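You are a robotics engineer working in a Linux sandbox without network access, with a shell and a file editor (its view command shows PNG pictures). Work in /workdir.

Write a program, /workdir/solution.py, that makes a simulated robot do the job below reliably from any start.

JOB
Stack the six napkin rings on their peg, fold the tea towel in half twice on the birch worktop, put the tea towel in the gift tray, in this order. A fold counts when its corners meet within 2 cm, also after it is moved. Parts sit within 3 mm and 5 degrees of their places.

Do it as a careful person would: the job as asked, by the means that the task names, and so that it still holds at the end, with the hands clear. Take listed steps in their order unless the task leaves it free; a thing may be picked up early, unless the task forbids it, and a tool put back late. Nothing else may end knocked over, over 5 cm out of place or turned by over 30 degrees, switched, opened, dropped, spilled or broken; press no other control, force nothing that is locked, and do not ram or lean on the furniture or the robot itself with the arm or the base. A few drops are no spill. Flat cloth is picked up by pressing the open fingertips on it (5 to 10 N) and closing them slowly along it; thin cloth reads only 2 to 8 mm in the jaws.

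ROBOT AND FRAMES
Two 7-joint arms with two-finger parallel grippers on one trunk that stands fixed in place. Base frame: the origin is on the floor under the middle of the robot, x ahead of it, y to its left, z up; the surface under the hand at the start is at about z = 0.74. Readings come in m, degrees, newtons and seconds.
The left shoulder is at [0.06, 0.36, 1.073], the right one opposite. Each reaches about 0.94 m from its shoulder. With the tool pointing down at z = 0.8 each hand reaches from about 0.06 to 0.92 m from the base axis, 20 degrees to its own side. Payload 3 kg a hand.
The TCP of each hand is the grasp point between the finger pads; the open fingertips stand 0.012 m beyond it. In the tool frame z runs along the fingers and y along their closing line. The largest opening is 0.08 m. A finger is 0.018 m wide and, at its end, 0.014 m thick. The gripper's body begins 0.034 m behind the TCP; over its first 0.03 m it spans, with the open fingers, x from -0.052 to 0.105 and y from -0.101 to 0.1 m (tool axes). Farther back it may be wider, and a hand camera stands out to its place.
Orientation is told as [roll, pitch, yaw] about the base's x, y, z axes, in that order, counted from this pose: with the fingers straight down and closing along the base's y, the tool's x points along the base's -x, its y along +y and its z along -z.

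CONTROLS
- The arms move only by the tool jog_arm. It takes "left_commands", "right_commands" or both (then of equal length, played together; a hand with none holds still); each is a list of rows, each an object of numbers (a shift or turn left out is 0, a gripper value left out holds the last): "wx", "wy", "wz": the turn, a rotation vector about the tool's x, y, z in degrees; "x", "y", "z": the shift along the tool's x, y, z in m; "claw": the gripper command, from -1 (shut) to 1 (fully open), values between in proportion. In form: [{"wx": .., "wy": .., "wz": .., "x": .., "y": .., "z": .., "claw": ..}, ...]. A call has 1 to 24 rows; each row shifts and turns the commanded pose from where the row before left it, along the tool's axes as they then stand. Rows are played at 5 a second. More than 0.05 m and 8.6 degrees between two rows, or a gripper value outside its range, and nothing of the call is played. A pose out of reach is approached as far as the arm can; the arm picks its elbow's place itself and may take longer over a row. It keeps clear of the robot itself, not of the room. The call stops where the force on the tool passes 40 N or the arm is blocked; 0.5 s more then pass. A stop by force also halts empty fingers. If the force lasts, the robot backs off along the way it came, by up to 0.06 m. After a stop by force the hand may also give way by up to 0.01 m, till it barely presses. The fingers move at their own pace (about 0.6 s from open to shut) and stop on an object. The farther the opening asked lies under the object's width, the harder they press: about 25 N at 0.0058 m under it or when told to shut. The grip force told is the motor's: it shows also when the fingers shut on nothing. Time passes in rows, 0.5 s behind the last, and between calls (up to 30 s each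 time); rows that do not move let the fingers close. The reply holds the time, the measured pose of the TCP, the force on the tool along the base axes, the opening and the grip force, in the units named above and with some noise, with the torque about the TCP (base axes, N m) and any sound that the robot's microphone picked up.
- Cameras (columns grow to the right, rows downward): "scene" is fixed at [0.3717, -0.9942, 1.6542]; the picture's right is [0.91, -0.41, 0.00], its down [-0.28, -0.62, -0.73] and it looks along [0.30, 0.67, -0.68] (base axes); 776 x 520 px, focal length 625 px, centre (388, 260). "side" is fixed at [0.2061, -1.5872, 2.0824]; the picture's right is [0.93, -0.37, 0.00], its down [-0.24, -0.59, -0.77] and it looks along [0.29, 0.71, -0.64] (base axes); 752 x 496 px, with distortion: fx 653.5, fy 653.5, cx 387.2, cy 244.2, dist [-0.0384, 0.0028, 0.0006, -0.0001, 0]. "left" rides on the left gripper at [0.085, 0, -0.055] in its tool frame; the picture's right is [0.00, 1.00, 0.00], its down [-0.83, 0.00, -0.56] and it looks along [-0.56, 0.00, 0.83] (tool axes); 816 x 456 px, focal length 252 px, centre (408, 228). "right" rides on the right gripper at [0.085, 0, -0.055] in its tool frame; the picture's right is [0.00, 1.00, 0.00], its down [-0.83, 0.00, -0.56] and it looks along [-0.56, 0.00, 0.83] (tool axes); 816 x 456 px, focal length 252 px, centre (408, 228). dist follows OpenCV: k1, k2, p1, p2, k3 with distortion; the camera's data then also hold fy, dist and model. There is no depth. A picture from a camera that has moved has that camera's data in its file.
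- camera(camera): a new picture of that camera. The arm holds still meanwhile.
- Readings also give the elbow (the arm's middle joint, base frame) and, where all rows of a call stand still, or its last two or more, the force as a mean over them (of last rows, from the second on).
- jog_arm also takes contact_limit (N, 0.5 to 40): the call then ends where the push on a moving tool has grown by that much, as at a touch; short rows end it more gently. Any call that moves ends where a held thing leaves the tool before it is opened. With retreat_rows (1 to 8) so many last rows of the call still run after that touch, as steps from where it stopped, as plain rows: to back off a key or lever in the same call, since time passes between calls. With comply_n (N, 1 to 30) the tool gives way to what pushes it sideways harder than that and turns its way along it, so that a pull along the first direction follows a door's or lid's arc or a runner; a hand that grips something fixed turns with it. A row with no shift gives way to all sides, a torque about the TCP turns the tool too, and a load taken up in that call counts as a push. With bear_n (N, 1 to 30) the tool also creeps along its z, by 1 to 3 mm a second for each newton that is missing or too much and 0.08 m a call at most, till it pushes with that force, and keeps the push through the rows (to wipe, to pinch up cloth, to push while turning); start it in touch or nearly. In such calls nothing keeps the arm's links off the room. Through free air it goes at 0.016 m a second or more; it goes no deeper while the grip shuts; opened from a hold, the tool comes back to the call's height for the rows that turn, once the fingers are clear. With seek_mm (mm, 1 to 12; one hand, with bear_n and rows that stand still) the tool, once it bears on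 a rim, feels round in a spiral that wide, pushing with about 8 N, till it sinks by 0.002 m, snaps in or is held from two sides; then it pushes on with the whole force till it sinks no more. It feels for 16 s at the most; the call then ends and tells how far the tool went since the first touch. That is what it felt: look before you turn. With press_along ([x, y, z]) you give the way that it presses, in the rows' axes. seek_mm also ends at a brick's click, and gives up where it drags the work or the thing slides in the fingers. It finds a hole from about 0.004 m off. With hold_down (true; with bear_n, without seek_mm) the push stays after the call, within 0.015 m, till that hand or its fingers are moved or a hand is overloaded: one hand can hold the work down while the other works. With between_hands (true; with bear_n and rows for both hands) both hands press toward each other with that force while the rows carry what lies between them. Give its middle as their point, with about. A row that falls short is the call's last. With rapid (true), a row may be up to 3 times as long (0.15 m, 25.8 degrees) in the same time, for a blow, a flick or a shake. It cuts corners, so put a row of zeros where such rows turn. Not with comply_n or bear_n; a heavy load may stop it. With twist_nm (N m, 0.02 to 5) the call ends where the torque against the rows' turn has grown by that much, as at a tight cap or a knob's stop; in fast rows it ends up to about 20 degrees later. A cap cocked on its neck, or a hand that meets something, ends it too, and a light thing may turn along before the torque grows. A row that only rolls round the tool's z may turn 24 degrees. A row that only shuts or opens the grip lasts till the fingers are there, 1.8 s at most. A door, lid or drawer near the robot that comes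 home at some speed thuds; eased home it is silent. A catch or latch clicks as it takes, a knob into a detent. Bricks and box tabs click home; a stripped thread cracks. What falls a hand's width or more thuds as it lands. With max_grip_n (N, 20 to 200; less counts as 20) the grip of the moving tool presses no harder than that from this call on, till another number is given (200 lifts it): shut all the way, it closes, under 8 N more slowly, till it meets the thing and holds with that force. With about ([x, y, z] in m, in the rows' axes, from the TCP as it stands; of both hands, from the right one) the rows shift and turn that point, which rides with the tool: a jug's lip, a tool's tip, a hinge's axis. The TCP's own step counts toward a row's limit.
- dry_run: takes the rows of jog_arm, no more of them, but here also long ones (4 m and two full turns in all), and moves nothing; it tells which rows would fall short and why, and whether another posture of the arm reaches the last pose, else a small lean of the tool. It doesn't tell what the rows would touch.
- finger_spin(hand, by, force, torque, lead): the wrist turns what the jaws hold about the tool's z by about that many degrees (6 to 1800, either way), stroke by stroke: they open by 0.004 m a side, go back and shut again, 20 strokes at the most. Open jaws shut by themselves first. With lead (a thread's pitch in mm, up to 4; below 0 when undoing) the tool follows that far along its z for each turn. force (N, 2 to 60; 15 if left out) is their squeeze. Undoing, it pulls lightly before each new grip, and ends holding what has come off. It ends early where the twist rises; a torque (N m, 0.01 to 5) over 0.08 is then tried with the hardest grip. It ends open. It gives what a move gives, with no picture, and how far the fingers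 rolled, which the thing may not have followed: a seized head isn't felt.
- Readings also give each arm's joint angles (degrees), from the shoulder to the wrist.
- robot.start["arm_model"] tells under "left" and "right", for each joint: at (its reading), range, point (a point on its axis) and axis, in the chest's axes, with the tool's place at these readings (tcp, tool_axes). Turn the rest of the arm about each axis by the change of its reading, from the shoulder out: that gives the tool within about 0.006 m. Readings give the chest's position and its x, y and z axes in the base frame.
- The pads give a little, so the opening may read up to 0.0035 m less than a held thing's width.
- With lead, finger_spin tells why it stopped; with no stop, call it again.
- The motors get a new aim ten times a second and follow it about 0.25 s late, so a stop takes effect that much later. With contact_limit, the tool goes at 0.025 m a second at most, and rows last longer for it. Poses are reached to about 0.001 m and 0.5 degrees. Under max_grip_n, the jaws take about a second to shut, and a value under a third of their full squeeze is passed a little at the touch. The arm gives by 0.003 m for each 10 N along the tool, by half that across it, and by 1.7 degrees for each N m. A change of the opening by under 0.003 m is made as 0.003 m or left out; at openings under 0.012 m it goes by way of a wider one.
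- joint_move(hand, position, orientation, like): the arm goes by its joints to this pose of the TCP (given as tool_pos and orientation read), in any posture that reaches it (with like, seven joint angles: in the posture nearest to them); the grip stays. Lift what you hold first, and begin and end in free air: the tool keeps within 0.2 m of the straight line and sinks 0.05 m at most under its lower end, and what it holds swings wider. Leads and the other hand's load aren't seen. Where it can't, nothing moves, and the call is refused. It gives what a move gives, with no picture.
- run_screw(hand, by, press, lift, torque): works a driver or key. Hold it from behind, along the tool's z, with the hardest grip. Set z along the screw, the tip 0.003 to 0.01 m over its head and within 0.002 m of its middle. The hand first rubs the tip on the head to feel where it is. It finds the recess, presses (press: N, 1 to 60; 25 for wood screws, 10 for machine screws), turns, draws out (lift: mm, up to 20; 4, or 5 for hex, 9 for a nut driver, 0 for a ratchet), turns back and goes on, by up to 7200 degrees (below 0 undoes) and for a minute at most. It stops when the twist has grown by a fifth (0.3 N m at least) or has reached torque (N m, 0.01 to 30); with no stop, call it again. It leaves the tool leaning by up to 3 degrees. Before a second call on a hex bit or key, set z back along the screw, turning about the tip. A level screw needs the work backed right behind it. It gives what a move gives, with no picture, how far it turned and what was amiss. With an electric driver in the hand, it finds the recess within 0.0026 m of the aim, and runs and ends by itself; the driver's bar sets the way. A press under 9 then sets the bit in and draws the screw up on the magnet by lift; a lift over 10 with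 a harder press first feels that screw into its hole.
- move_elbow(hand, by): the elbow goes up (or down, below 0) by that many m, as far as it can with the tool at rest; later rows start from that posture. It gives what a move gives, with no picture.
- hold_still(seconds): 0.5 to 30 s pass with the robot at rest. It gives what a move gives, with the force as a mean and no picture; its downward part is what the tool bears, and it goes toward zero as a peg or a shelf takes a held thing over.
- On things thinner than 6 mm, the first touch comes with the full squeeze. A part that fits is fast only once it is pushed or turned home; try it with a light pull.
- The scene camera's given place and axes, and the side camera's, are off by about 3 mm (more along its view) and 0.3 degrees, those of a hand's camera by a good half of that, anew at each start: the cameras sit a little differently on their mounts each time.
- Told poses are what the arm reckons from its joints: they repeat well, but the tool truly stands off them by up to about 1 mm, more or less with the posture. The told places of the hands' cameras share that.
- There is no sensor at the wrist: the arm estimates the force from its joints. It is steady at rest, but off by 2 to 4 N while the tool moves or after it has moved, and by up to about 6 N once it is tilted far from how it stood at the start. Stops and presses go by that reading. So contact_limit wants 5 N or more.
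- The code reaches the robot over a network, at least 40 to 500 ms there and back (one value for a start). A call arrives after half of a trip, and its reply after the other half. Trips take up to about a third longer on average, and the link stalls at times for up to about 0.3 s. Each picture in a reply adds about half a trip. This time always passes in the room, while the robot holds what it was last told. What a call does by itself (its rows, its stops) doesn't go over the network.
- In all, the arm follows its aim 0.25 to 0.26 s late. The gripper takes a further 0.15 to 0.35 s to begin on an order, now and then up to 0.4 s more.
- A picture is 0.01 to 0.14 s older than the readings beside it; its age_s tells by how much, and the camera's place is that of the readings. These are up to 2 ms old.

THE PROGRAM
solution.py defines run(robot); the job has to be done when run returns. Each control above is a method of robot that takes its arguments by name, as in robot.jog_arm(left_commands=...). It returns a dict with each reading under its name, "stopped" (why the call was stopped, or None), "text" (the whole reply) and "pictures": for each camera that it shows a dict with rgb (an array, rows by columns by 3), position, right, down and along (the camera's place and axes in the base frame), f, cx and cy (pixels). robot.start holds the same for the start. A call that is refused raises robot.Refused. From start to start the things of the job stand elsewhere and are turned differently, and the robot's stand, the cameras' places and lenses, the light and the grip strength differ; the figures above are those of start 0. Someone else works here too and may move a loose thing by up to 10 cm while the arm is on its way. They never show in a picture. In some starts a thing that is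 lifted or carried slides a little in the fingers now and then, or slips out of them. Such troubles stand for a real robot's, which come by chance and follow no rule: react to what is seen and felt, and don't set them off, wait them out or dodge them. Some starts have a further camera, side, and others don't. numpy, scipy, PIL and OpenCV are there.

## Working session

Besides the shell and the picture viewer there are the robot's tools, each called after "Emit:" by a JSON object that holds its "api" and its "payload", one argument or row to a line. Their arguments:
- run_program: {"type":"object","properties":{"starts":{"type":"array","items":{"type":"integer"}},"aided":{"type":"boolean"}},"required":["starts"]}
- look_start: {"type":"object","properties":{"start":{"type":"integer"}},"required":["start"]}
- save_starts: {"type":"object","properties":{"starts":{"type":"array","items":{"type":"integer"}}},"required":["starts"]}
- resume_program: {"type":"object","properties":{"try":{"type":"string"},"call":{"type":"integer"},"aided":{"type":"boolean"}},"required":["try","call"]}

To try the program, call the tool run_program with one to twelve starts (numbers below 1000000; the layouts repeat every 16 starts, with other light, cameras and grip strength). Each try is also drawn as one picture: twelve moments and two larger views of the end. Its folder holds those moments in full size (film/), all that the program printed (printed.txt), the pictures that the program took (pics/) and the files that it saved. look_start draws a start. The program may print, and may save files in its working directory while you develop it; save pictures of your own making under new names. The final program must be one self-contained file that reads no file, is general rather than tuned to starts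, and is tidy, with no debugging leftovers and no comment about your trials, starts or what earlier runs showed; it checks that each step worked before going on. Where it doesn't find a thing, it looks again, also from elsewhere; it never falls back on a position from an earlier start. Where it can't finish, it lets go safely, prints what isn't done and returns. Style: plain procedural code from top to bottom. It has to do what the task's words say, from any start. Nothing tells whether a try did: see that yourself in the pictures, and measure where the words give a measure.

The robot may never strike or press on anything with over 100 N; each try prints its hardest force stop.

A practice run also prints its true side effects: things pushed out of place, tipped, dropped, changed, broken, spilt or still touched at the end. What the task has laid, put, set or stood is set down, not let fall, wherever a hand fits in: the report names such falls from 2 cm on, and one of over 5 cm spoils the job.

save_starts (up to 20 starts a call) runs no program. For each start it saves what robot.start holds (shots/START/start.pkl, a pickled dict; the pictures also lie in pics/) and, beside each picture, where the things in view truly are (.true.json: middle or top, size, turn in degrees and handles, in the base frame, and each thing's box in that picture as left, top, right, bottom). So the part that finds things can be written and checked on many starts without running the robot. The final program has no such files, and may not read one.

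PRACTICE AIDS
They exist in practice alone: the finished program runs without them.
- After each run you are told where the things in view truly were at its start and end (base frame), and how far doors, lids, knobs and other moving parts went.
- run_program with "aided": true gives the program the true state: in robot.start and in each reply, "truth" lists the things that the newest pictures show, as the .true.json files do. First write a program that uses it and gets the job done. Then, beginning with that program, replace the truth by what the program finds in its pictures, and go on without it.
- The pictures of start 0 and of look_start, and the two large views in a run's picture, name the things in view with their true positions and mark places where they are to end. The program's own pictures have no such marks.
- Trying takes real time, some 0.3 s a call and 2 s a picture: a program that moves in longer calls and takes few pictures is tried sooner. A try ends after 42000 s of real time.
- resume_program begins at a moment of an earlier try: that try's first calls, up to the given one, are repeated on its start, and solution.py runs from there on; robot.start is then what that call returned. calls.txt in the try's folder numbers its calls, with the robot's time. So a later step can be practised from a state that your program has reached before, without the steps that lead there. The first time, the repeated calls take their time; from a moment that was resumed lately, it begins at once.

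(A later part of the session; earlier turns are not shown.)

```bash
cd /workdir; ls; cat build.sh; wc -l src/*.py exp/*.py; cat src/a_head.py src/d_motion.py
```

```text
build.sh
exp
pics
runs
shots
solution.py
src
start0
tools
view
#!/bin/sh
cd /workdir
cat src/[a-z]_*.py > solution.py
if [ "$1" != final ]; then cat src/dbg.py >> solution.py; fi
if [ -n "$2" ]; then cat $2 >> solution.py; fi
python3 -c "import ast;ast.parse(open('solution.py').read())"; wc -l solution.py
   100 src/a_head.py
   251 src/b_vision.py
   133 src/c_flat.py
   105 src/d_motion.py
    75 src/dbg.py
   216 src/e_rings.py
   192 src/f_towel.py
     8 src/z_run.py
   115 exp/base.py
    21 exp/e1.py
     9 exp/e10.py
    17 exp/e11.py
    18 exp/e12.py
    16 exp/e13.py
    12 exp/e2.py
    29 exp/e3.py
    18 exp/e4.py
    19 exp/e5.py
    25 exp/e6.py
    15 exp/e7.py
    15 exp/e8.py
    15 exp/e9.py
    37 exp/h.py
    94 exp/k.py
    11 exp/x1.py
    18 exp/x2.py
    11 exp/x3.py
     8 exp/x4.py
    53 exp/x5.py
    91 exp/x6.py
    31 exp/x7.py
    85 exp/x8.py
  1863 total
"""Stack six napkin rings on their peg, fold the tea towel in half twice, lay it in the gift tray.

Lengths are in metres, angles in degrees, places in the robot's base frame.
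"""
import itertools

import cv2
import numpy as np
from scipy import ndimage
from scipy.spatial.transform import Rotation

# ---------------------------------------------------------------- the things and the robot

TOP = 0.74                      # height of the worktop
BOARD_TOP = TOP + 0.009
RING_COUNT = 6
RING_RADIUS, RING_HEIGHT = 0.023, 0.018
PEG_HEIGHT, FOOT_RADIUS, FOOT_HEIGHT, SHAFT_RADIUS = 0.139, 0.038, 0.016, 0.0167
TOWEL_SIZE = np.array([0.336, 0.46])
BOARD_SIZE = np.array([0.32, 0.16])
TRAY_SIZE = np.array([0.30, 0.25])
TRAY_HEIGHT = 0.025

# Turned bodies as circles: radius, height, and +1 on the outside or -1 in the bore.
RING = np.array([[0.0225, -0.009, 1], [0.0228, 0.0, 1], [0.0225, 0.009, 1],
                 [0.0182, -0.009, -1], [0.0182, 0.009, -1]])
PEG = np.array([[FOOT_RADIUS, 0.0, 1], [FOOT_RADIUS, FOOT_HEIGHT - 0.002, 1]]
               + [[SHAFT_RADIUS, h, 1] for h in np.linspace(0.024, 0.120, 17)]
               + [[0.0160, 0.126, 1], [0.0140, 0.132, 1], [0.0110, 0.136, 1], [0.0060, 0.1385, 1]])

UP = np.array([0.0, 0.0, 1.0])
FINGERS_DOWN = np.diag([-1.0, 1.0, -1.0])
LEFT_SHOULDER = np.array([0.06, 0.36, 1.073])
TIP, PALM = 0.012, 0.034        # fingertips beyond the TCP, gripper body behind it
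PALM_ROW = 425                  # below this row a hand camera sees its own palm
PAD_SEEN = np.array([0.04355, 0.0369, 0.0915])      # middle of an open pad in its camera's axes

# The hand as boxes in its own axes (low corner, high corner): body, camera.
HAND_BOXES = np.array([[[-0.052, -0.101, -0.3], [0.036, 0.101, -PALM]],
                       [[0.0, -0.032, -0.3], [0.105, 0.032, -PALM]]])


class GiveUp(Exception):
    """The job cannot be finished."""


# ---------------------------------------------------------------- geometry

def unit(vector):
    return vector / np.linalg.norm(vector, axis=-1, keepdims=True)


def turn2(angle):
    c, s = np.cos(np.radians(angle)), np.sin(np.radians(angle))
    return np.array([[c, -s], [s, c]])


def swing(source, target):
    """The shortest turn that takes one direction into another."""
    normal = np.cross(source, target)
    angle = np.arctan2(np.linalg.norm(normal), source @ target)
    return Rotation.from_rotvec(normal / max(np.linalg.norm(normal), 1e-12) * angle).as_matrix()


def angle_between(a, b):
    return np.degrees(np.arccos(np.clip(a @ b, -1.0, 1.0)))


def with_height(points, z):
    points = np.asarray(points, float)[..., :2]
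    return np.concatenate([points, np.full(points.shape[:-1] + (1,), z)], axis=-1)


def pose(place, yaw=0.0, lean=(0.0, 0.0)):
    """A hand's pose as six numbers: the TCP, the yaw, and how far its top leans toward x and y."""
    return np.array([*place, yaw, *lean], float)


def axes_of(hand_pose):
    yaw, lean_x, lean_y = hand_pose[3:]
    turn = Rotation.from_rotvec([-lean_y, lean_x, 0], degrees=True) * Rotation.from_euler('z', yaw, degrees=True)
    return turn.as_matrix() @ FINGERS_DOWN


def pose_of(place, axes):
    lean = swing(UP, -axes[:, 2])
    upright = lean.T @ axes @ FINGERS_DOWN
    about = Rotation.from_matrix(lean).as_rotvec(degrees=True)
    return pose(place, np.degrees(np.arctan2(upright[1, 0], upright[0, 0])), (about[1], -about[0]))


def backed_off(hand_pose, distance):
    """The pose drawn back along the fingers."""
    return np.concatenate([hand_pose[:3] - distance * axes_of(hand_pose)[:, 2], hand_pose[3:]])


def at_height(hand_pose, z):
    return np.concatenate([hand_pose[:2], [z], hand_pose[3:]])


# ---------------------------------------------------------------- moving and looking

HANDS = ('left', 'right')
STRETCHED_OUT = pose((0.66, 0.3, 1.0))
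ELBOW_INWARD = [66.0, 30.0, -68.0, 110.0, 33.0, 62.0, -16.0]        # joint angles at that pose
ELBOW_UP = [6.0, 13.0, 0.0, 112.0, 0.0, 55.0, 6.0]


def hand_pose(cell, hand):
    now = cell['now']
    turn = Rotation.from_euler('xyz', now[hand + '_orientation'], degrees=True)
    return pose_of(now[hand + '_tool_pos'], turn.as_matrix() @ FINGERS_DOWN)


def opening(cell, hand):
    return cell['now'][hand + '_width']


def claw_for(width):
    return float(np.clip(width / 0.04 - 1, -1, 1))


def row_between(a, b):
    """The row that takes a hand from one pose to the next."""
    axes = axes_of(a)
    shift = (b[:3] - a[:3]) @ axes
    turn = Rotation.from_matrix(axes.T @ axes_of(b)).as_rotvec(degrees=True)
    return dict(zip(('x', 'y', 'z', 'wx', 'wy', 'wz'), map(float, [*shift, *turn])))


def play(cell, rows, **limits):
    """Play rows for one hand or both; returns why they were stopped, or None."""
    for first in range(0, len(next(iter(rows.values()))), 24):
        part = {hand + '_commands': own[first:first + 24] for hand, own in rows.items()}
        cell['now'] = cell['robot'].jog_arm(**part, **limits)
        if cell['now']['stopped']:
            return cell['now']['stopped']
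    return None


def move(cell, paths, step=0.04, width=None, **limits):
    """Move one hand or both through lists of poses of equal length; returns whether they arrived."""
    ways = np.array([[hand_pose(cell, hand), *path] for hand, path in paths.items()])
    rows = {hand: [] for hand in paths}
    for begin, end in zip(ways[:, :-1].swapaxes(0, 1), ways[:, 1:].swapaxes(0, 1)):
        change = np.linalg.norm((end - begin).reshape(-1, 2, 3), axis=2) / [step, 8.0]
        poses = np.linspace(begin, end, int(change.max()) + 2, axis=1)
        for hand, own in zip(paths, poses):
            rows[hand] += [row_between(a, b) for a, b in zip(own[:-1], own[1:])]
    if width is not None:
        for own in rows.values():
            own[0]['claw'] = claw_for(width)
    stopped = play(cell, rows, **limits)
    return not stopped and all(np.linalg.norm(hand_pose(cell, hand)[:3] - path[-1][:3]) < 0.008
                               for hand, path in paths.items())


def travel(cell, paths, **options):
    """A move through free air that has to arrive."""
    if not move(cell, paths, **options):
        if not move(cell, {hand: path[-1:] for hand, path in paths.items()}, **options):
            raise GiveUp('a hand cannot get to its place (%s)' % cell['now']['stopped'])


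def in_reach(cell, hand, path):
    way = [hand_pose(cell, hand), *path]
    rows = [row_between(a, b) for a, b in zip(way[:-1], way[1:])]
    return 'fall short' not in cell['robot'].dry_run(**{hand + '_commands': rows})['text']


def set_opening(cell, hands, width):
    return play(cell, {hand: [{'claw': claw_for(width)}] for hand in hands})


def look(cell, hand):
    """A new view from a hand's camera, whose place is corrected by where it sees its own open fingers."""
    picture = cell['robot'].camera(camera=hand)['pictures'][hand]
    errors = cell['mount'][hand]
    if opening(cell, hand) > 0.0795:
        error = mount_error(picture)
        errors += [] if error is None else [error]
    view = make_view(picture)
    view['opening'] = opening(cell, hand)
    if errors:
        view['position'] = view['position'] + np.median(errors, axis=0) @ [view['right'], view['down'], view['along']]
    return view


def rise(cell, hands, height):
    """Draw hands back along their fingers until they are at least that high."""
    poses = {hand: hand_pose(cell, hand) for hand in hands}
    paths = {hand: [backed_off(now, (height - now[2]) / -axes_of(now)[2, 2])]
             for hand, now in poses.items() if now[2] < height - 0.005}
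    if paths:
        travel(cell, paths)


def set_left_posture(cell, joints):
    """Swing the left elbow into a posture, with the arm stretched out so that the elbow stays off the wall."""
    rise(cell, ['left'], STRETCHED_OUT[2])
    travel(cell, {'left': [STRETCHED_OUT]}, width=0.08)
    cell['now'] = cell['robot'].joint_move(hand='left', position=STRETCHED_OUT[:3].tolist(),
                                           orientation=[0.0, 0.0, 0.0], like=joints)
```

```bash
cd /workdir; cat src/f_towel.py src/z_run.py src/dbg.py
```

```text
# ---------------------------------------------------------------- folding the towel

LOOK_HEIGHT, HOVER_HEIGHT, TOUCH_HEIGHT = 1.05, TOP + 0.12, TOP + 0.018
HALF_SIZE, PACKET_SIZE = TOWEL_SIZE * [1, 0.5], TOWEL_SIZE * 0.5
P = dict(off1=0.006, off2=0.0, w1=0.042, w2=0.08, w3=0.06, half1=0.138, half2=0.09, A=-60.0)


def abreast(middle, half_gap, angle, yaws, lean=0.0):
    """Poses of both hands either side of a point; at angle zero the left hand is on the left."""
    aside, ahead = with_height(turn2(angle) @ [0, half_gap], 0.0), turn2(angle) @ [lean, 0]
    return {'left': pose(middle + aside, angle + yaws[0], ahead), 'right': pose(middle - aside, angle + yaws[1], ahead)}


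def carry(cell, stations, half_gap, yaws, step, **options):
    """Move both hands as if joined by a bar, through stations (x, y, z, angle); returns whether they arrived."""
    stations = np.array(stations, float)
    way = []
    for begin, end in zip(stations[:-1], stations[1:]):
        length = np.linalg.norm((end - begin) * [1, 1, 1, np.radians(1.5 * half_gap), 0.003][:len(end)])
        way += [abreast(one[:3], half_gap, one[3], yaws, *one[4:]) for one in np.linspace(begin, end, int(length / step) + 2)[1:]]
    return move(cell, {hand: [poses[hand] for poses in way] for hand in HANDS}, **options)


def look_down(cell, centre):
    """Views from both hands, side by side over a place."""
    rise(cell, HANDS, TRAVEL_HEIGHT)
    middle = with_height(np.clip(centre - [0.05, 0], [0.42, -0.12], [0.68, 0.14]), LOOK_HEIGHT)
    goal = abreast(middle, 0.15, 0.0, (0.0, 0.0))
    parted = {hand: hand_pose(cell, hand) for hand in HANDS}
    gap = max(0.3 - (parted['left'][1] - parted['right'][1]), 0.0)
    parted['left'][1:3] = parted['left'][1] + gap / 2, LOOK_HEIGHT
    parted['right'][1:3] = parted['right'][1] - gap / 2, LOOK_HEIGHT
    travel(cell, {hand: [parted[hand], goal[hand]] for hand in HANDS}, width=0.08)
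    return [look(cell, hand) for hand in HANDS]


def see_towel(cell, near, size, yaws):
    """The towel's centre, yaw, corners and outline, for a towel expected at that size near a place."""
    for _ in range(3):
        views = look_down(cell, near)
        centre, yaw, score = find_towel(views, cell['board'], size, yaws)
        if np.linalg.norm(centre - near) < 0.06:
            break
        near = centre
    points = cloth_outline(views, cell['board'], centre, yaw, size)
    if points is None:
        raise GiveUp('the towel was not found')
    return {'centre': centre, 'yaw': yaw, 'score': score, 'corners': outline_corners(points, yaw), 'outline': points}


def see_tray(cell):
    rise(cell, ['right'], LOOK_HEIGHT)
    views = []
    for place in ((0.45, -0.38), (0.55, -0.45), (0.42, -0.25)):
        travel(cell, {'right': [pose((*place, LOOK_HEIGHT + 0.03))]}, width=0.08)
        views.append(look(cell, 'right'))
        cell['tray'] = find_tray(views)
        if cell['tray']:
            return
    raise GiveUp('the gift tray was not found')


def tray_edge(cell):
    return rectangle_corners(*cell['tray'], TRAY_SIZE)[:, 1].max()


def hover(cell, places, width):
    """Bring hands above their places: first turned and set apart in x while high up, then together and down."""
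    paths = {}
    for hand, place in places.items():
        now = hand_pose(cell, hand)
        paths[hand] = [np.array([place[0], now[1], now[2] - 0.04, *place[3:]]), at_height(place, HOVER_HEIGHT)]
    travel(cell, paths, width=width)


def press(cell, places, force):
    """Set the fingertips on the cloth and bear on it."""
    move(cell, {hand: [at_height(place, TOUCH_HEIGHT)] for hand, place in places.items()}, step=0.03)
    play(cell, {hand: [{}] * 6 for hand in places}, bear_n=force)


def slide(cell, starts, ends):
    """Draw the cloth along the worktop under open fingertips."""
    press(cell, starts, 5)
    move(cell, {hand: [at_height(end, hand_pose(cell, hand)[2])] for hand, end in ends.items()}, step=0.01, bear_n=5)
    rise(cell, ends, HOVER_HEIGHT)


def pinch(cell, places, force):
    """Gather a pleat between the fingers; returns the thickness that each hand holds."""
    press(cell, places, force)
    for _ in range(4):
        gaps = np.arange(max(opening(cell, hand) for hand in places) - 0.006, 0.011, -0.006)
        rows = [{'claw': claw_for(gap)} for gap in gaps] + [{'claw': -1.0}, {}]
        if not play(cell, {hand: rows for hand in places}, bear_n=force):
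            break
    return [opening(cell, hand) for hand in places]


def pull_off_board(cell, towel):
    """Draw the towel lengthwise to the free stretch between the board and the tray."""
    frame = turn2(towel['yaw'])
    corners = rectangle_corners(towel['centre'], towel['yaw'], TOWEL_SIZE)
    distance = min(towel['centre'][1] - (cell['board'][:, 1].min() + tray_edge(cell)) / 2,
                   corners[:, 1].min() - tray_edge(cell) - 0.01) / frame[1, 1]
    if distance < 0.015:
        return False
    start, end = ({'right': pose(with_height(towel['centre'] + frame @ [0, -0.19 - more], TOP), towel['yaw'] + 90)}
                  for more in (0.0, distance))
    hover(cell, start, 0.08)
    slide(cell, start, end)
    return True


def square_towel(cell, towel):
    """Draw the towel by its near edge to where both hands reach all of it, and turn it square."""
    goal = np.array([max(cell['edges'][0] + 0.19, 0.53), (cell['board'][:, 1].min() + tray_edge(cell)) / 2])
    goal[1] = np.clip(goal[1], towel['centre'][1] - 0.03, towel['centre'][1] + 0.03)
    starts, ends = (abreast(with_height(centre + turn2(yaw) @ [-0.14, 0], TOP), 0.16, yaw, (0.0, 0.0))
                    for centre, yaw in ((towel['centre'], towel['yaw']), (goal, 0.0)))
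    hover(cell, starts, 0.08)
    slide(cell, starts, ends)
    return goal


def first_fold(cell, towel):
    """Lift the towel by its middle line, so that its halves hang together, and lay it down again."""
    corners = towel['corners']
    lengthwise = unit(corners[2] + corners[3] - corners[0] - corners[1])
    angle = np.degrees(np.arctan2(*lengthwise[::-1])) - 180
    middle = with_height(corners.mean(axis=0) + P['off1'] * lengthwise, TOP)
    places = abreast(middle, P['half1'], angle, (90.0, 90.0))
    hover(cell, places, P['w1'])
    held = pinch(cell, places, P['w1'])
    x, y = middle[:2]
    carry(cell, [(x, y, TOP + 0.014, angle), (x, y, 0.99, angle)], P['half1'], (90.0, 90.0), 0.018)
    carry(cell, [(x, y, 0.99, angle), (0.535, 0.195, 0.99, -90), (0.535, 0.155, 0.965, -90), (0.535, -0.085, 0.767, -90)],
          P['half1'], (90.0, 90.0), 0.012)
    set_opening(cell, HANDS, 0.02)
    carry(cell, [(0.535, -0.085, 0.767, -90), (0.535, -0.11, 0.767, -90), (0.535, -0.11, 0.8, -90)], P['half1'], (90.0, 90.0), 0.012)
    return np.array([0.535, 0.02])


def second_fold(cell, towel):
    """The same across the first fold, turned in the air so that the new crease faces the tray."""
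    corners = towel['corners']
    across = unit(corners[2] - corners[3])
    angle = np.degrees(np.arctan2(*across[::-1]))
    middle = (corners[2] + corners[3]) / 2 + turn2(angle) @ [P['off2'], -HALF_SIZE[1] / 2 + 0.002]
    places = abreast(with_height(middle, TOP), P['half2'], angle, (-90.0, 90.0))
    hover(cell, places, P['w2'])
    held = pinch(cell, places, P['w2'])
    heading = P['A']
    end = np.array([0.56, max(tray_edge(cell) + 0.12, -0.12)])
    def station(back, z):
        return (*(end - back * turn2(heading)[:, 0]), z, heading)
    carry(cell, [(*middle, TOP + 0.014, angle), (*middle, 0.92, angle)], P['half2'], (-90.0, 90.0), 0.015)
    carry(cell, [(*middle, 0.92, angle), station(0.21, 0.92), station(0.17, 0.885), station(0.0, 0.772)],
          P['half2'], (-90.0, 90.0), 0.012)
    set_opening(cell, HANDS, 0.03)
    carry(cell, [station(0.0, 0.772), station(-0.04, 0.772), station(-0.04, 0.8)], P['half2'], (-90.0, 90.0), 0.015)
    return np.array(station(0.08, 0.0)[:2])


def put_in_tray(cell, packet):
    """Take the folded towel by its last crease and draw it over the tray's wall and down into it."""
    corners = packet['corners']
    heading = np.degrees(np.arctan2(*(corners[2] + corners[3] - corners[0] - corners[1])[::-1])) - 90
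    start = corners.mean(axis=0) + (PACKET_SIZE[0] / 2 - 0.028) * turn2(heading)[:, 0]
    centre, last_heading = cell['tray'][0], cell['tray'][1] - 90
    ahead = turn2(last_heading)[:, 0]
    place = {'right': pose(with_height(start, TOP), heading + 90)}
    hover(cell, place, P['w3'])
    held = pinch(cell, place, P['w3'])
    path = [pose(with_height(start, 0.83), heading + 90)]
    path += [pose(with_height(centre + way * ahead, z), last_heading + 90) for way, z in ((-0.14, 0.83), (-0.05, 0.83), (0.055, 0.775))]
    move(cell, {'right': path}, step=0.01)
    set_opening(cell, ['right'], 0.03)
    move(cell, {'right': [pose(with_height(centre + 0.065 * ahead, z), last_heading + 90) for z in (0.785, 0.86)]}, step=0.01)


def fold_towel(cell):
    towel = see_towel(cell, np.array([0.64, 0.08]), TOWEL_SIZE, range(-45, 46, 3))
    if pull_off_board(cell, towel):
        towel = see_towel(cell, towel['centre'] - [0, 0.07], TOWEL_SIZE, range(-45, 46, 3))
    towel = see_towel(cell, square_towel(cell, towel), TOWEL_SIZE, range(-45, 46, 3))
    towel = see_towel(cell, first_fold(cell, towel), HALF_SIZE, range(-45, 46, 3))
    packet = see_towel(cell, second_fold(cell, towel), PACKET_SIZE, range(-105, -14, 3))
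    travel(cell, {'left': [pose((0.55, 0.25, LOOK_HEIGHT))]})
    put_in_tray(cell, packet)


def run(robot):
    cell = {'robot': robot, 'now': robot.start, 'mount': {'left': [], 'right': []},
            'edges': None, 'peg': None, 'stacked': 0, 'rings': []}
    try:
        travel(cell, {'right': [pose((0.48, -0.3, 1.05))], 'left': [SURVEY_POSES[0]]})
        stack_rings(cell)
    except GiveUp as trouble:
        print('Not finished:', trouble)


# ======== debug layer (development only)
import pickle, time, traceback
DBG = {'log': [], 'truth': None, 'n': 0}
np.set_printoptions(suppress=True, precision=4, linewidth=200)
class Proxy:
    def __init__(self, robot):
        self.r = robot; self.start = robot.start; self.Refused = robot.Refused
        DBG['truth'] = robot.start.get('truth'); DBG['last'] = robot.start
    def __getattr__(self, name):
        f = getattr(self.r, name)
        def g(**kw):
            r = f(**kw); DBG['n'] += 1
            if r.get('truth'): DBG['truth'] = r['truth']
            if 'left_tool_pos' in r: DBG['last'] = r
            DBG['log'].append((DBG['n'], name, {k: v for k, v in kw.items() if 'commands' not in k}, {k: v for k, v in r.items() if k not in ('pictures',)}))
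            if r.get('stopped'): say('STOP', name, {k: v for k, v in kw.items() if 'commands' not in k}, r['stopped'], r.get('left_tool_pos'), r.get('left_force'), r.get('right_tool_pos'), r.get('right_force'))
            if 'sound' in r.get('text', ''): say('SOUND', [l for l in r['text'].splitlines() if 'sound' in l])
            return r
        return g
def say(*a):
    with open('dbg.txt', 'a') as f: print('[%d t=%.0f]' % (DBG['n'], DBG['last']['t']), *a, file=f)
def truth(name): return [t for t in (DBG['truth'] or []) if t['name'] == name]
def wrap(name, after=None, before=None):
    f = globals().get(name)
    if f is None: return
    def g(*a, **k):
        if before: before(*a, **k)
        r = f(*a, **k)
        if after: after(r, *a, **k)
        return r
    globals()[name] = g
def mm(v): return np.round(np.asarray(v) * 1000, 1).tolist()
def ring_txt(ring):
    T = truth('napkin ring'); s = '%s tilt %.0f q%.2f' % (np.round(ring[0], 3), angle_between(ring[1], UP), ring[2] if len(ring) > 2 else 0)
    if T:
        t = min(T, key=lambda t: np.linalg.norm(ring[0] - t['centre'])); s += ' err %s true tilt %s' % (mm(ring[0] - t['centre']), t['tilt'])
    return s
def peg_txt(peg):
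    if peg is None: return 'None'
    T = truth('wooden peg'); s = '%s tilt %.1f' % (np.round(peg[0], 4), angle_between(peg[1], UP))
    if T: s += ' err %s true tilt %s' % (mm(peg[0] + peg[1] * .0695 - T[0]['centre']), T[0]['tilt'])
    return s
def _survey(r, cell):
    say('survey', len(cell['ring views']), 'views; edges', cell['edges'], 'stacked', cell['stacked'], 'peg', peg_txt(cell['peg']), 'mount', [mm(e) for e in cell['mount']['left'][-2:]])
    for g in cell['rings']: say('    ', ring_txt(g))
wrap('survey_rings', _survey)
wrap('ring_grasps', lambda r, cell, ring, like=None: say('grasp', ring_txt(ring), '->', np.round(r[0], 3)))
wrap('pick_ring', lambda r, cell, ring: say('picked', None if r is None else (mm(r[0]), np.round(r[1], 2)), 'w', opening(cell, 'left'), 'elbow', cell['now']['left_elbow']))
def _inhand(r, cell, held):
    now = hand_pose(cell, 'left'); A = axes_of(now)
    say('in hand', None if r[1] is None else (mm(r[1][0]), np.round(r[1][1], 2), ring_txt((now[:3] + A @ r[1][0], A @ r[1][1]))))
wrap('look_in_hand', _inhand)
wrap('fit_peg', lambda r, views, foot, axis, stacked, reach: DBG.__setitem__('pegq', r[2]) or (reach < .0025 and say('   low peg', peg_txt(r), 'q%.2f' % r[2])))
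wrap('check_peg', lambda r, cell, view: say('peg', r, peg_txt(cell['peg']), 'q%.2f' % DBG['pegq']))
wrap('count_stacked', lambda r, view, peg: say('count', r))
def tw_txt():
    t = truth('tea towel')
    if not t: return 'no truth'
    t = t[0]; C = np.array(t['own_corners']); D = [round(1000*np.linalg.norm(C[i]-C[j])) for i, j in ((0,1),(2,3),(0,3),(1,2),(0,2),(1,3))]
    return '%s top %s d %s' % (np.round(C*1000).astype(int).tolist(), t['top_z'], D)
def _see(r, cell, near, size, yaws):
    C = r['corners']
    say('see', mm(size), 'q%.2f' % r['score'], 'yaw', r['yaw'], np.round(C*1000).astype(int).tolist(), 'sides', [round(1000*np.linalg.norm(C[i]-C[j])) for i, j in ((0,1),(2,3),(0,3),(1,2),(0,2),(1,3))]); say('    true', tw_txt())
wrap('see_towel', _see)

_run = run
def run(robot):
    t0 = time.time()
    try: _run(Proxy(robot))
    except Exception:
        say(traceback.format_exc()); print("crashed")
    finally:
        say('end, real time', time.time() - t0); pickle.dump(DBG['log'], open('log.pkl', 'wb'))
```

```bash
cd /workdir; cat exp/h.py exp/k.py exp/x8.py; cat tools/show.sh
```

```text
# ---- experiment helpers on top of the real sources
def new_cell(robot):
    return {'robot': robot, 'now': robot.start, 'mount': {'left': [], 'right': []}, 'edges': None, 'peg': None, 'stacked': 0, 'rings': []}
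def snap(cell, cam='scene'): cell['robot'].camera(camera=cam)
def tw(cell, tag='', cam='scene'):
    snap(cell, cam); t = truth('tea towel')
    if not t: print('TOWEL', tag, None); return
    t = t[0]; C = np.array(t['own_corners']); D = [round(1000*np.linalg.norm(C[i]-C[j])) for i, j in ((0,1),(2,3),(0,3),(1,2),(0,2),(1,3))]
    print('TOWEL', tag, np.round(C*1000).astype(int).tolist(), 'top', t['top_z'], 'open', t.get('lies_open'), 'd', D, 'peg', [(p['centre'], p['tilt']) for p in truth('wooden peg')])
    return C
def frame(C):
    m = C.mean(0); C = C[np.argsort(np.arctan2(C[:,1]-m[1], C[:,0]-m[0]))]
    u = (C[2]+C[3]-C[0]-C[1])[:2]; yaw = np.degrees(np.arctan2(u[1], u[0]))-90
    return m[:2], yaw
def show(cell, tag):
    r = cell['now']; print(tag, 't%.0f' % r['t'], *[(h[0], np.round(hand_pose(cell, h), 3).tolist(), r[h+'_force'], r[h+'_width'], r[h+'_elbow']) for h in ('left', 'right')], r['stopped'])
def go(exp):
    global _run
    _run = lambda robot: exp(new_cell(robot))
def stage(cell, tag):
    """the true corners in the frame of the two hands: across the crease, along it (from the left hand), height"""
    snap(cell); t = truth('tea towel')
    if not t: say(tag, None); return
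    C = np.array(t[0]['own_corners']); L, R = hand_pose(cell, 'left')[:3], hand_pose(cell, 'right')[:3]
    u = unit((L - R)[:2]); v = np.array([u[1], -u[0]])
    D = [round(1000*np.linalg.norm(C[i]-C[j])) for i, j in ((0,1),(2,3),(0,3),(1,2),(0,2),(1,3))]
    say('  ', tag, 'across', np.round((C[:, :2] - L[:2]) @ v * 1000).astype(int).tolist(), 'along', np.round((C[:, :2] - L[:2]) @ u * 1000).astype(int).tolist(), 'z', np.round(C[:, 2] * 1000 - 740).astype(int).tolist(), 'd', D, 'w', mm([opening(cell, h) for h in HANDS]))
def trace():
    wrap('press', lambda r, cell, places, force: force > 5 and len(places) == 2 and stage(cell, 'press'))
    wrap('pinch', lambda r, cell, places, w: len(places) == 2 and stage(cell, 'pinch'))
    wrap('carry', lambda r, cell, *a, **k: stage(cell, 'carry'))
def known(cell):
    snap(cell); t = [t for t in truth('gift tray') if 'top' in t][0]; b = truth('ring board')[0]['centre']; w = truth('birch worktop')[0]['top']
    cell['tray'] = np.array(t['top'][:2]), t['yaw'] + 90; cell['board'] = rectangle_corners(np.array(b[:2]), 0, BOARD_SIZE); cell['edges'] = w[0] - .39, w[1] + .59
import os
START = int(os.getcwd().split('start')[-1]) if 'start' in os.getcwd() else 0
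def rel(cell, tag, heading, cam='scene'):
    """corner offsets about their mean: backward (longer is +) and toward the left-hand side"""
    snap(cell, cam); t = truth('tea towel')
    if not t: say(tag, None); return
    C = np.array(t[0]['own_corners']); q = (C[:, :2] - C[:, :2].mean(0)) @ turn2(heading) * 1000
    D = [round(1000*np.linalg.norm(C[i]-C[j])) for i, j in ((0,1),(2,3),(0,3),(1,2),(0,2),(1,3))]
    say('REL', tag, 'long', np.round(-q[:, 0]).astype(int).tolist(), 'side', np.round(q[:, 1]).astype(int).tolist(), 'max', max(D), 'at', np.round(C[:, :2].mean(0)*1000).astype(int).tolist(), 'top', round(t[0]['top_z'] * 1000 - 740), 'w', mm([opening(cell, h) for h in HANDS]))
    return C
def pairs(cell, tag):
    snap(cell); t = truth('tea towel')[0]; C = np.array(t['own_corners'])
    say('PAIR', tag, 'c0-c3', mm(C[0, :2] - C[3, :2]), 'c1-c2', mm(C[1, :2] - C[2, :2]), 'c3', mm(C[3, :2]), 'top', round(t['top_z'] * 1000 - 740))
    return C
def flat(cell):
    known(cell); set_left_posture(cell, ELBOW_UP)
    towel = see_towel(cell, np.array([0.64, 0.08]), TOWEL_SIZE, range(-45, 46, 3))
    if pull_off_board(cell, towel):
        towel = see_towel(cell, towel['centre'] - [0, 0.07], TOWEL_SIZE, range(-45, 46, 3))
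    return see_towel(cell, square_towel(cell, towel), TOWEL_SIZE, range(-45, 46, 3))
def fold1(cell, towel, off=-.001, w=.04, half=.138, lean=0):
    corners = towel['corners']; Y = (90., 90.)
    lengthwise = unit(corners[2] + corners[3] - corners[0] - corners[1])
    angle = np.degrees(np.arctan2(*lengthwise[::-1])) - 180
    middle = with_height(corners.mean(axis=0) + off * lengthwise, TOP)
    places = abreast(middle, half, angle, Y)
    hover(cell, places, w); pinch(cell, places, 7)
    x, y = middle[:2]; X = .535
    carry(cell, [(x, y, TOP + 0.014, angle), (x, y, 0.99, angle)], half, Y, 0.018)
    if lean:
        way = [(.205, .98, 0), (.11, .945, lean), (0, .86, lean), (-.05, .81, lean), (-.07, .805, lean)]
        carry(cell, [(x, y, 0.99, angle, 0)] + [(X, a, z, -90, l) for a, z, l in way], half, Y, 0.012); pairs(cell, 'leaned')
        carry(cell, [(X, -.07, .805, -90, lean), (X, -.068, .77, -90, 0)], half, Y, 0.012); pairs(cell, 'laid')
    else:
        way = [(.205, .98), (.11, .945), (0, .86), (-.06, .79), (-.075, .767)]
        carry(cell, [(x, y, 0.99, angle)] + [(X, a, z, -90) for a, z in way], half, Y, 0.012)
    set_opening(cell, HANDS, 0.02)
    carry(cell, [(X, -.075, .767, -90), (X, -.105, .767, -90)], half, Y, 0.012)
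    rise(cell, HANDS, .8)
    return pairs(cell, 'fold1')
def plough(cell, starts, way, width, steps, report):
    """fingertips on the table, pushed along a way"""
    for h in starts:
        if hand_pose(cell, h)[2] > .95: hover(cell, {h: starts[h]}, width)
    travel(cell, {h: [at_height(hand_pose(cell, h), .83), at_height(p, .83)] for h, p in starts.items()}, width=width)
    press(cell, starts, 5)
    for d in steps:
        move(cell, {h: [at_height(p + pose((*(d * way), 0)), hand_pose(cell, h)[2])] for h, p in starts.items()}, step=.004, bear_n=5); report(d)
    move(cell, {h: [at_height(p + pose((*((steps[-1] - .012) * way), 0)), hand_pose(cell, h)[2] + .003)] for h, p in starts.items()}, step=.005)
    rise(cell, list(starts), .83); report('off')
def fold2(cell, towel, force=10, hl=.025, hr=.027, w=.08, off=0.0, hold=None, A=0):
    corners = towel['corners']; Y = (-90., 90.)
    across = unit(corners[2] - corners[3]); angle = np.degrees(np.arctan2(*across[::-1]))
    half = (.228 - hl - hr) / 2
    middle = (corners[2] + corners[3]) / 2 + turn2(angle) @ [off, -hl - half]
    places = abreast(with_height(middle, TOP), half, angle, Y)
    hover(cell, places, w)
    if hold:
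        press(cell, places, force)
        play(cell, {h: [{'claw': claw_for(g)} for g in list(np.arange(w - .006, hold + .003, -.006)) + [hold]] + [{}] for h in HANDS}, bear_n=force)
    else: pinch(cell, places, force)
    stage(cell, 'pinch2'); snap(cell, 'left'); snap(cell, 'right')
    end = np.array([0.68, middle[1]])
    def st(back, z): return (*(end - back * turn2(A)[:, 0]), z, A)
    carry(cell, [(*middle, TOP + .014, angle), (*middle, .92, angle)], half, Y, .015); stage(cell, 'hang2')
    carry(cell, [(*middle, .92, angle), st(.27, .92), st(.15, .88), st(.04, .80), st(0, .765)], half, Y, .013); rel(cell, 'laid', A); snap(cell, 'left')
    set_opening(cell, HANDS, 0.035)
    carry(cell, [st(0, .765), st(-.035, .77), st(-.035, .8)], half, Y, .015); rel(cell, 'free', A)
    return np.array(st(0.07, 0.0)[:2])
def transfer(cell, packet, rear, w, anchor):
    corners = packet['corners']
    heading = np.degrees(np.arctan2(*(corners[2] + corners[3] - corners[0] - corners[1])[::-1])) - 90
    d = turn2(heading)[:, 0]; front = ((packet['outline'] - corners.mean(0)) @ d)
    side = (packet['outline'] - corners.mean(0)) @ turn2(heading)[:, 1]
    front = np.median(front[(abs(side) < .02) & (front > 0)]); say('front', round(front, 4), 'heading', round(heading))
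    start = corners.mean(axis=0) + (front - rear + w / 2) * d
    centre, last_heading = cell['tray'][0], cell['tray'][1] - 90
    ahead = turn2(last_heading)[:, 0]
    place = {'right': pose(with_height(start, TOP), heading + 90)}
    hover(cell, place, w)
    if anchor:
        press(cell, place, 9)
        s = -np.sign(axes_of(place['right'])[:2, 1] @ d)
        rows = []
        for g in np.arange(w - .006, .009, -.006): rows += [{'y': float(s * .003)}, {'claw': claw_for(g)}]
        play(cell, {'right': rows + [{'claw': -1.0}, {}]}, bear_n=9)
        if opening(cell, 'right') > .014 or cell['now']['stopped']: play(cell, {'right': [{'claw': -1.0}, {}]}, bear_n=9)
        start = hand_pose(cell, 'right')[:2]
    else: pinch(cell, place, 9)
    rel(cell, 'gripped', heading)
    path = [pose(with_height(start, 0.83), heading + 90)]
    path += [pose(with_height(centre + way * ahead, z), last_heading + 90) for way, z in ((-0.14, 0.83), (-0.05, 0.83), (0.055, 0.775))]
    move(cell, {'right': path}, step=0.01)
    set_opening(cell, ['right'], 0.03)
    move(cell, {'right': [pose(with_height(centre + 0.065 * ahead, z), last_heading + 90) for z in (0.785, 0.86)]}, step=0.01)
    travel(cell, {'right': [pose(with_height(cell['tray'][0] - [.0, 0], .95))]}, width=.08); rel(cell, 'end', last_heading, 'right')
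def fold1(cell, towel, off=-.001, w=.04, half=.138, lean=0):
    corners = towel['corners']; Y = (90., 90.)
    lengthwise = unit(corners[2] + corners[3] - corners[0] - corners[1])
    angle = np.degrees(np.arctan2(*lengthwise[::-1])) - 180
    middle = with_height(corners.mean(axis=0) + off * lengthwise, TOP)
    places = abreast(middle, half, angle, Y)
    hover(cell, places, w); pinch(cell, places, 7)
    x, y = middle[:2]; X = .535
    carry(cell, [(x, y, TOP + 0.014, angle), (x, y, 0.995, angle)], half, Y, 0.018)
    carry(cell, [(x, y, 0.995, angle, 0), (X, .205, .995, -90, lean), (X, .205, .98, -90, lean)], half, Y, 0.012)
    cell['now'] = cell['robot'].hold_still(seconds=1.5); stage(cell, 'hang1')
    way = [(.205, .98, lean), (.11, .945, lean), (0, .86, lean * .8), (-.06, .79, lean * .2), (-.075, .767, 0)]
    carry(cell, [(X, a, z, -90, l) for a, z, l in way], half, Y, 0.018)
    set_opening(cell, HANDS, 0.02)
    carry(cell, [(X, -.075, .767, -90), (X, -.105, .767, -90)], half, Y, 0.012)
    rise(cell, HANDS, .8)
    return pairs(cell, 'fold1')
def fold2(cell, towel, offl=0, offr=0, hr=.027, force=10, hl=.025, w=.08):
    corners = towel['corners']; Y = (-90., 90.)
    across = unit(corners[2] - corners[3]); Q = turn2(np.degrees(np.arctan2(*across[::-1])))
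    L, R = ((corners[2] + corners[3]) / 2 + Q @ v for v in ([offl, -hl], [offr, hr - .228]))
    half = np.linalg.norm(L - R) / 2; middle = (L + R) / 2; angle = np.degrees(np.arctan2(*(L - R)[::-1])) - 90
    places = abreast(with_height(middle, TOP), half, angle, Y)
    hover(cell, places, w); pinch(cell, places, force)
    stage(cell, 'pinch2'); snap(cell, 'left'); snap(cell, 'right')
    end = np.array([0.68, middle[1]]); A = 0
    def st(back, z): return (*(end - back * turn2(A)[:, 0]), z, A)
    carry(cell, [(*middle, TOP + .014, angle), (*middle, .925, angle)], half, Y, .015)
    carry(cell, [(*middle, .925, angle), st(.27, .925)], half, Y, .013)
    cell['now'] = cell['robot'].hold_still(seconds=1.0); stage(cell, 'hang2'); snap(cell, 'left')
    carry(cell, [st(.27, .925), st(.15, .88), st(.04, .80), st(0, .765)], half, Y, .016); snap(cell, 'left')
    set_opening(cell, HANDS, 0.035)
    carry(cell, [st(0, .765), st(-.035, .77), st(-.035, .8)], half, Y, .015); rel(cell, 'free', A)
    return np.array(st(0.07, 0.0)[:2])
def anchored(cell, place, d, w, force, closing=True):
    s = -np.sign(axes_of(place)[:2, 1] @ d); rows = []
    if closing:
        for g in np.arange(w - .006, .009, -.006): rows += [{'y': float(s * .003)}, {'claw': claw_for(g)}]
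        play(cell, {'right': rows + [{'claw': -1.0}, {}]}, bear_n=force)
        if opening(cell, 'right') > .014 or cell['now']['stopped']: play(cell, {'right': [{'claw': -1.0}, {}]}, bear_n=force)
    else:
        for g in np.arange(.012, w + .001, .008): rows += [{'y': float(-s * .004)}, {'claw': claw_for(g)}]
        play(cell, {'right': rows}, bear_n=force)
def transfer2(cell, packet, side, g, w, anchor, lift=.80):
    C = packet['corners']; yaw = np.degrees(np.arctan2(*(C[2] + C[3] - C[0] - C[1])[::-1])) - 90
    heading = yaw - 90 * side; d = turn2(heading)[:, 0]; length = .232 if side else .172
    q = (packet['outline'] - C.mean(0)) @ turn2(heading)
    front = np.median(q[(abs(q[:, 1]) < .02) & (q[:, 0] > 0), 0]); back = -np.percentile(q[:, 0], 1); say('front', round(front, 4), 'back', round(back, 4), 'heading', round(heading))
    centre, last = cell['tray'][0], cell['tray'][1] - 90; ahead = turn2(last)[:, 0]
    start = C.mean(axis=0) + (front - g) * d
    if not side:
        a = {'right': pose(with_height(C.mean(0) - .01 * d, TOP), heading)}; mid = centre - ahead * .27
        b = {'right': pose(with_height(mid - .01 * ahead, TOP), last)}
        hover(cell, a, .08); slide(cell, a, b); start = mid + (front - g) * ahead; heading = last; d = ahead
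        place = pose(with_height(start, TOP), heading + 90); travel(cell, {'right': [at_height(place, .83)]}, width=w); press(cell, {'right': place}, 9)
    else:
        place = pose(with_height(start, TOP), heading + 90); hover(cell, {'right': place}, w); press(cell, {'right': place}, 6)
        start = centre - ahead * (.125 + .025 + g); place = pose(with_height(start, TOP), last + 90)
        move(cell, {'right': [at_height(place, hand_pose(cell, 'right')[2])]}, step=.01, bear_n=6)
    rel(cell, 'slid', last + 90 * side)
    if anchor: anchored(cell, place, ahead, w, 9)
    else: pinch(cell, {'right': place}, 9)
    start = hand_pose(cell, 'right')[:2]; rel(cell, 'gripped', last + 90 * side); snap(cell, 'right')
    trail = back + front - g - w / 2 + .004
    stop = -.121 + trail + (.007 if side else .035)
    path = [pose(with_height(start, lift), last + 90)] + [pose(with_height(centre + way * ahead, z), last + 90) for way, z in ((-.09, lift), (stop - .05, lift - .01), (stop, .768))]
    move(cell, {'right': path}, step=0.01); rel(cell, 'in', last + 90 * side)
    if side:
        play(cell, {'right': [{}] * 4}, bear_n=5); anchored(cell, place, ahead, w, 5, False)
    else: set_opening(cell, ['right'], 0.03)
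    rise(cell, ['right'], .86)
    travel(cell, {'right': [pose(with_height(cell['tray'][0] - [.04, 0], .95))]}, width=.08); rel(cell, 'end', last + 90 * side, 'right')
def exp(cell):
    k = (START - 490) // 16 * 2 + (START % 16 == 14)
    f2 = [(0, 0, .02), (-.004, -.004, .02), (.004, .004, .02), (0, -.005, .05), (0, .005, .05), (-.004, -.004, .05),
          (.004, .004, .05), (0, 0, .02), (0, -.005, .05), (.004, .004, .02), (-.004, -.004, .02), (0, .005, .05)][k]
    t = [(1, .035, .05, 1), (1, .04, .06, 0), (0, .012, .045, 1), (1, .035, .05, 0), (1, .045, .07, 1), (0, .022, .06, 1)][k % 6]
    lean = 45 * (k % 3 == 0)
    say('CFG', lean, f2, t)
    fold1(cell, flat(cell), lean=lean)
    towel = see_towel(cell, np.array([.535, .02]), HALF_SIZE, range(-45, 46, 3))
    packet = see_towel(cell, fold2(cell, towel, *f2), PACKET_SIZE, range(-45, 46, 3))
    travel(cell, {'left': [pose((0.5, 0.33, LOOK_HEIGHT))]})
    transfer2(cell, packet, *t)
go(exp)
#!/bin/sh
for d in /workdir/runs/$1_*; do echo == ${d##*_start}; grep -E "${2:-CFG|pinch2|hang2|REL|STOP|PAIR|Error|GiveUp:}" $d/dbg.txt | sed -E 's/^\[[0-9]+ t=[0-9]+\] +//; s/ d \[[^]]*\]//; s/,//g' | cut -c1-${3:-140}; done
```

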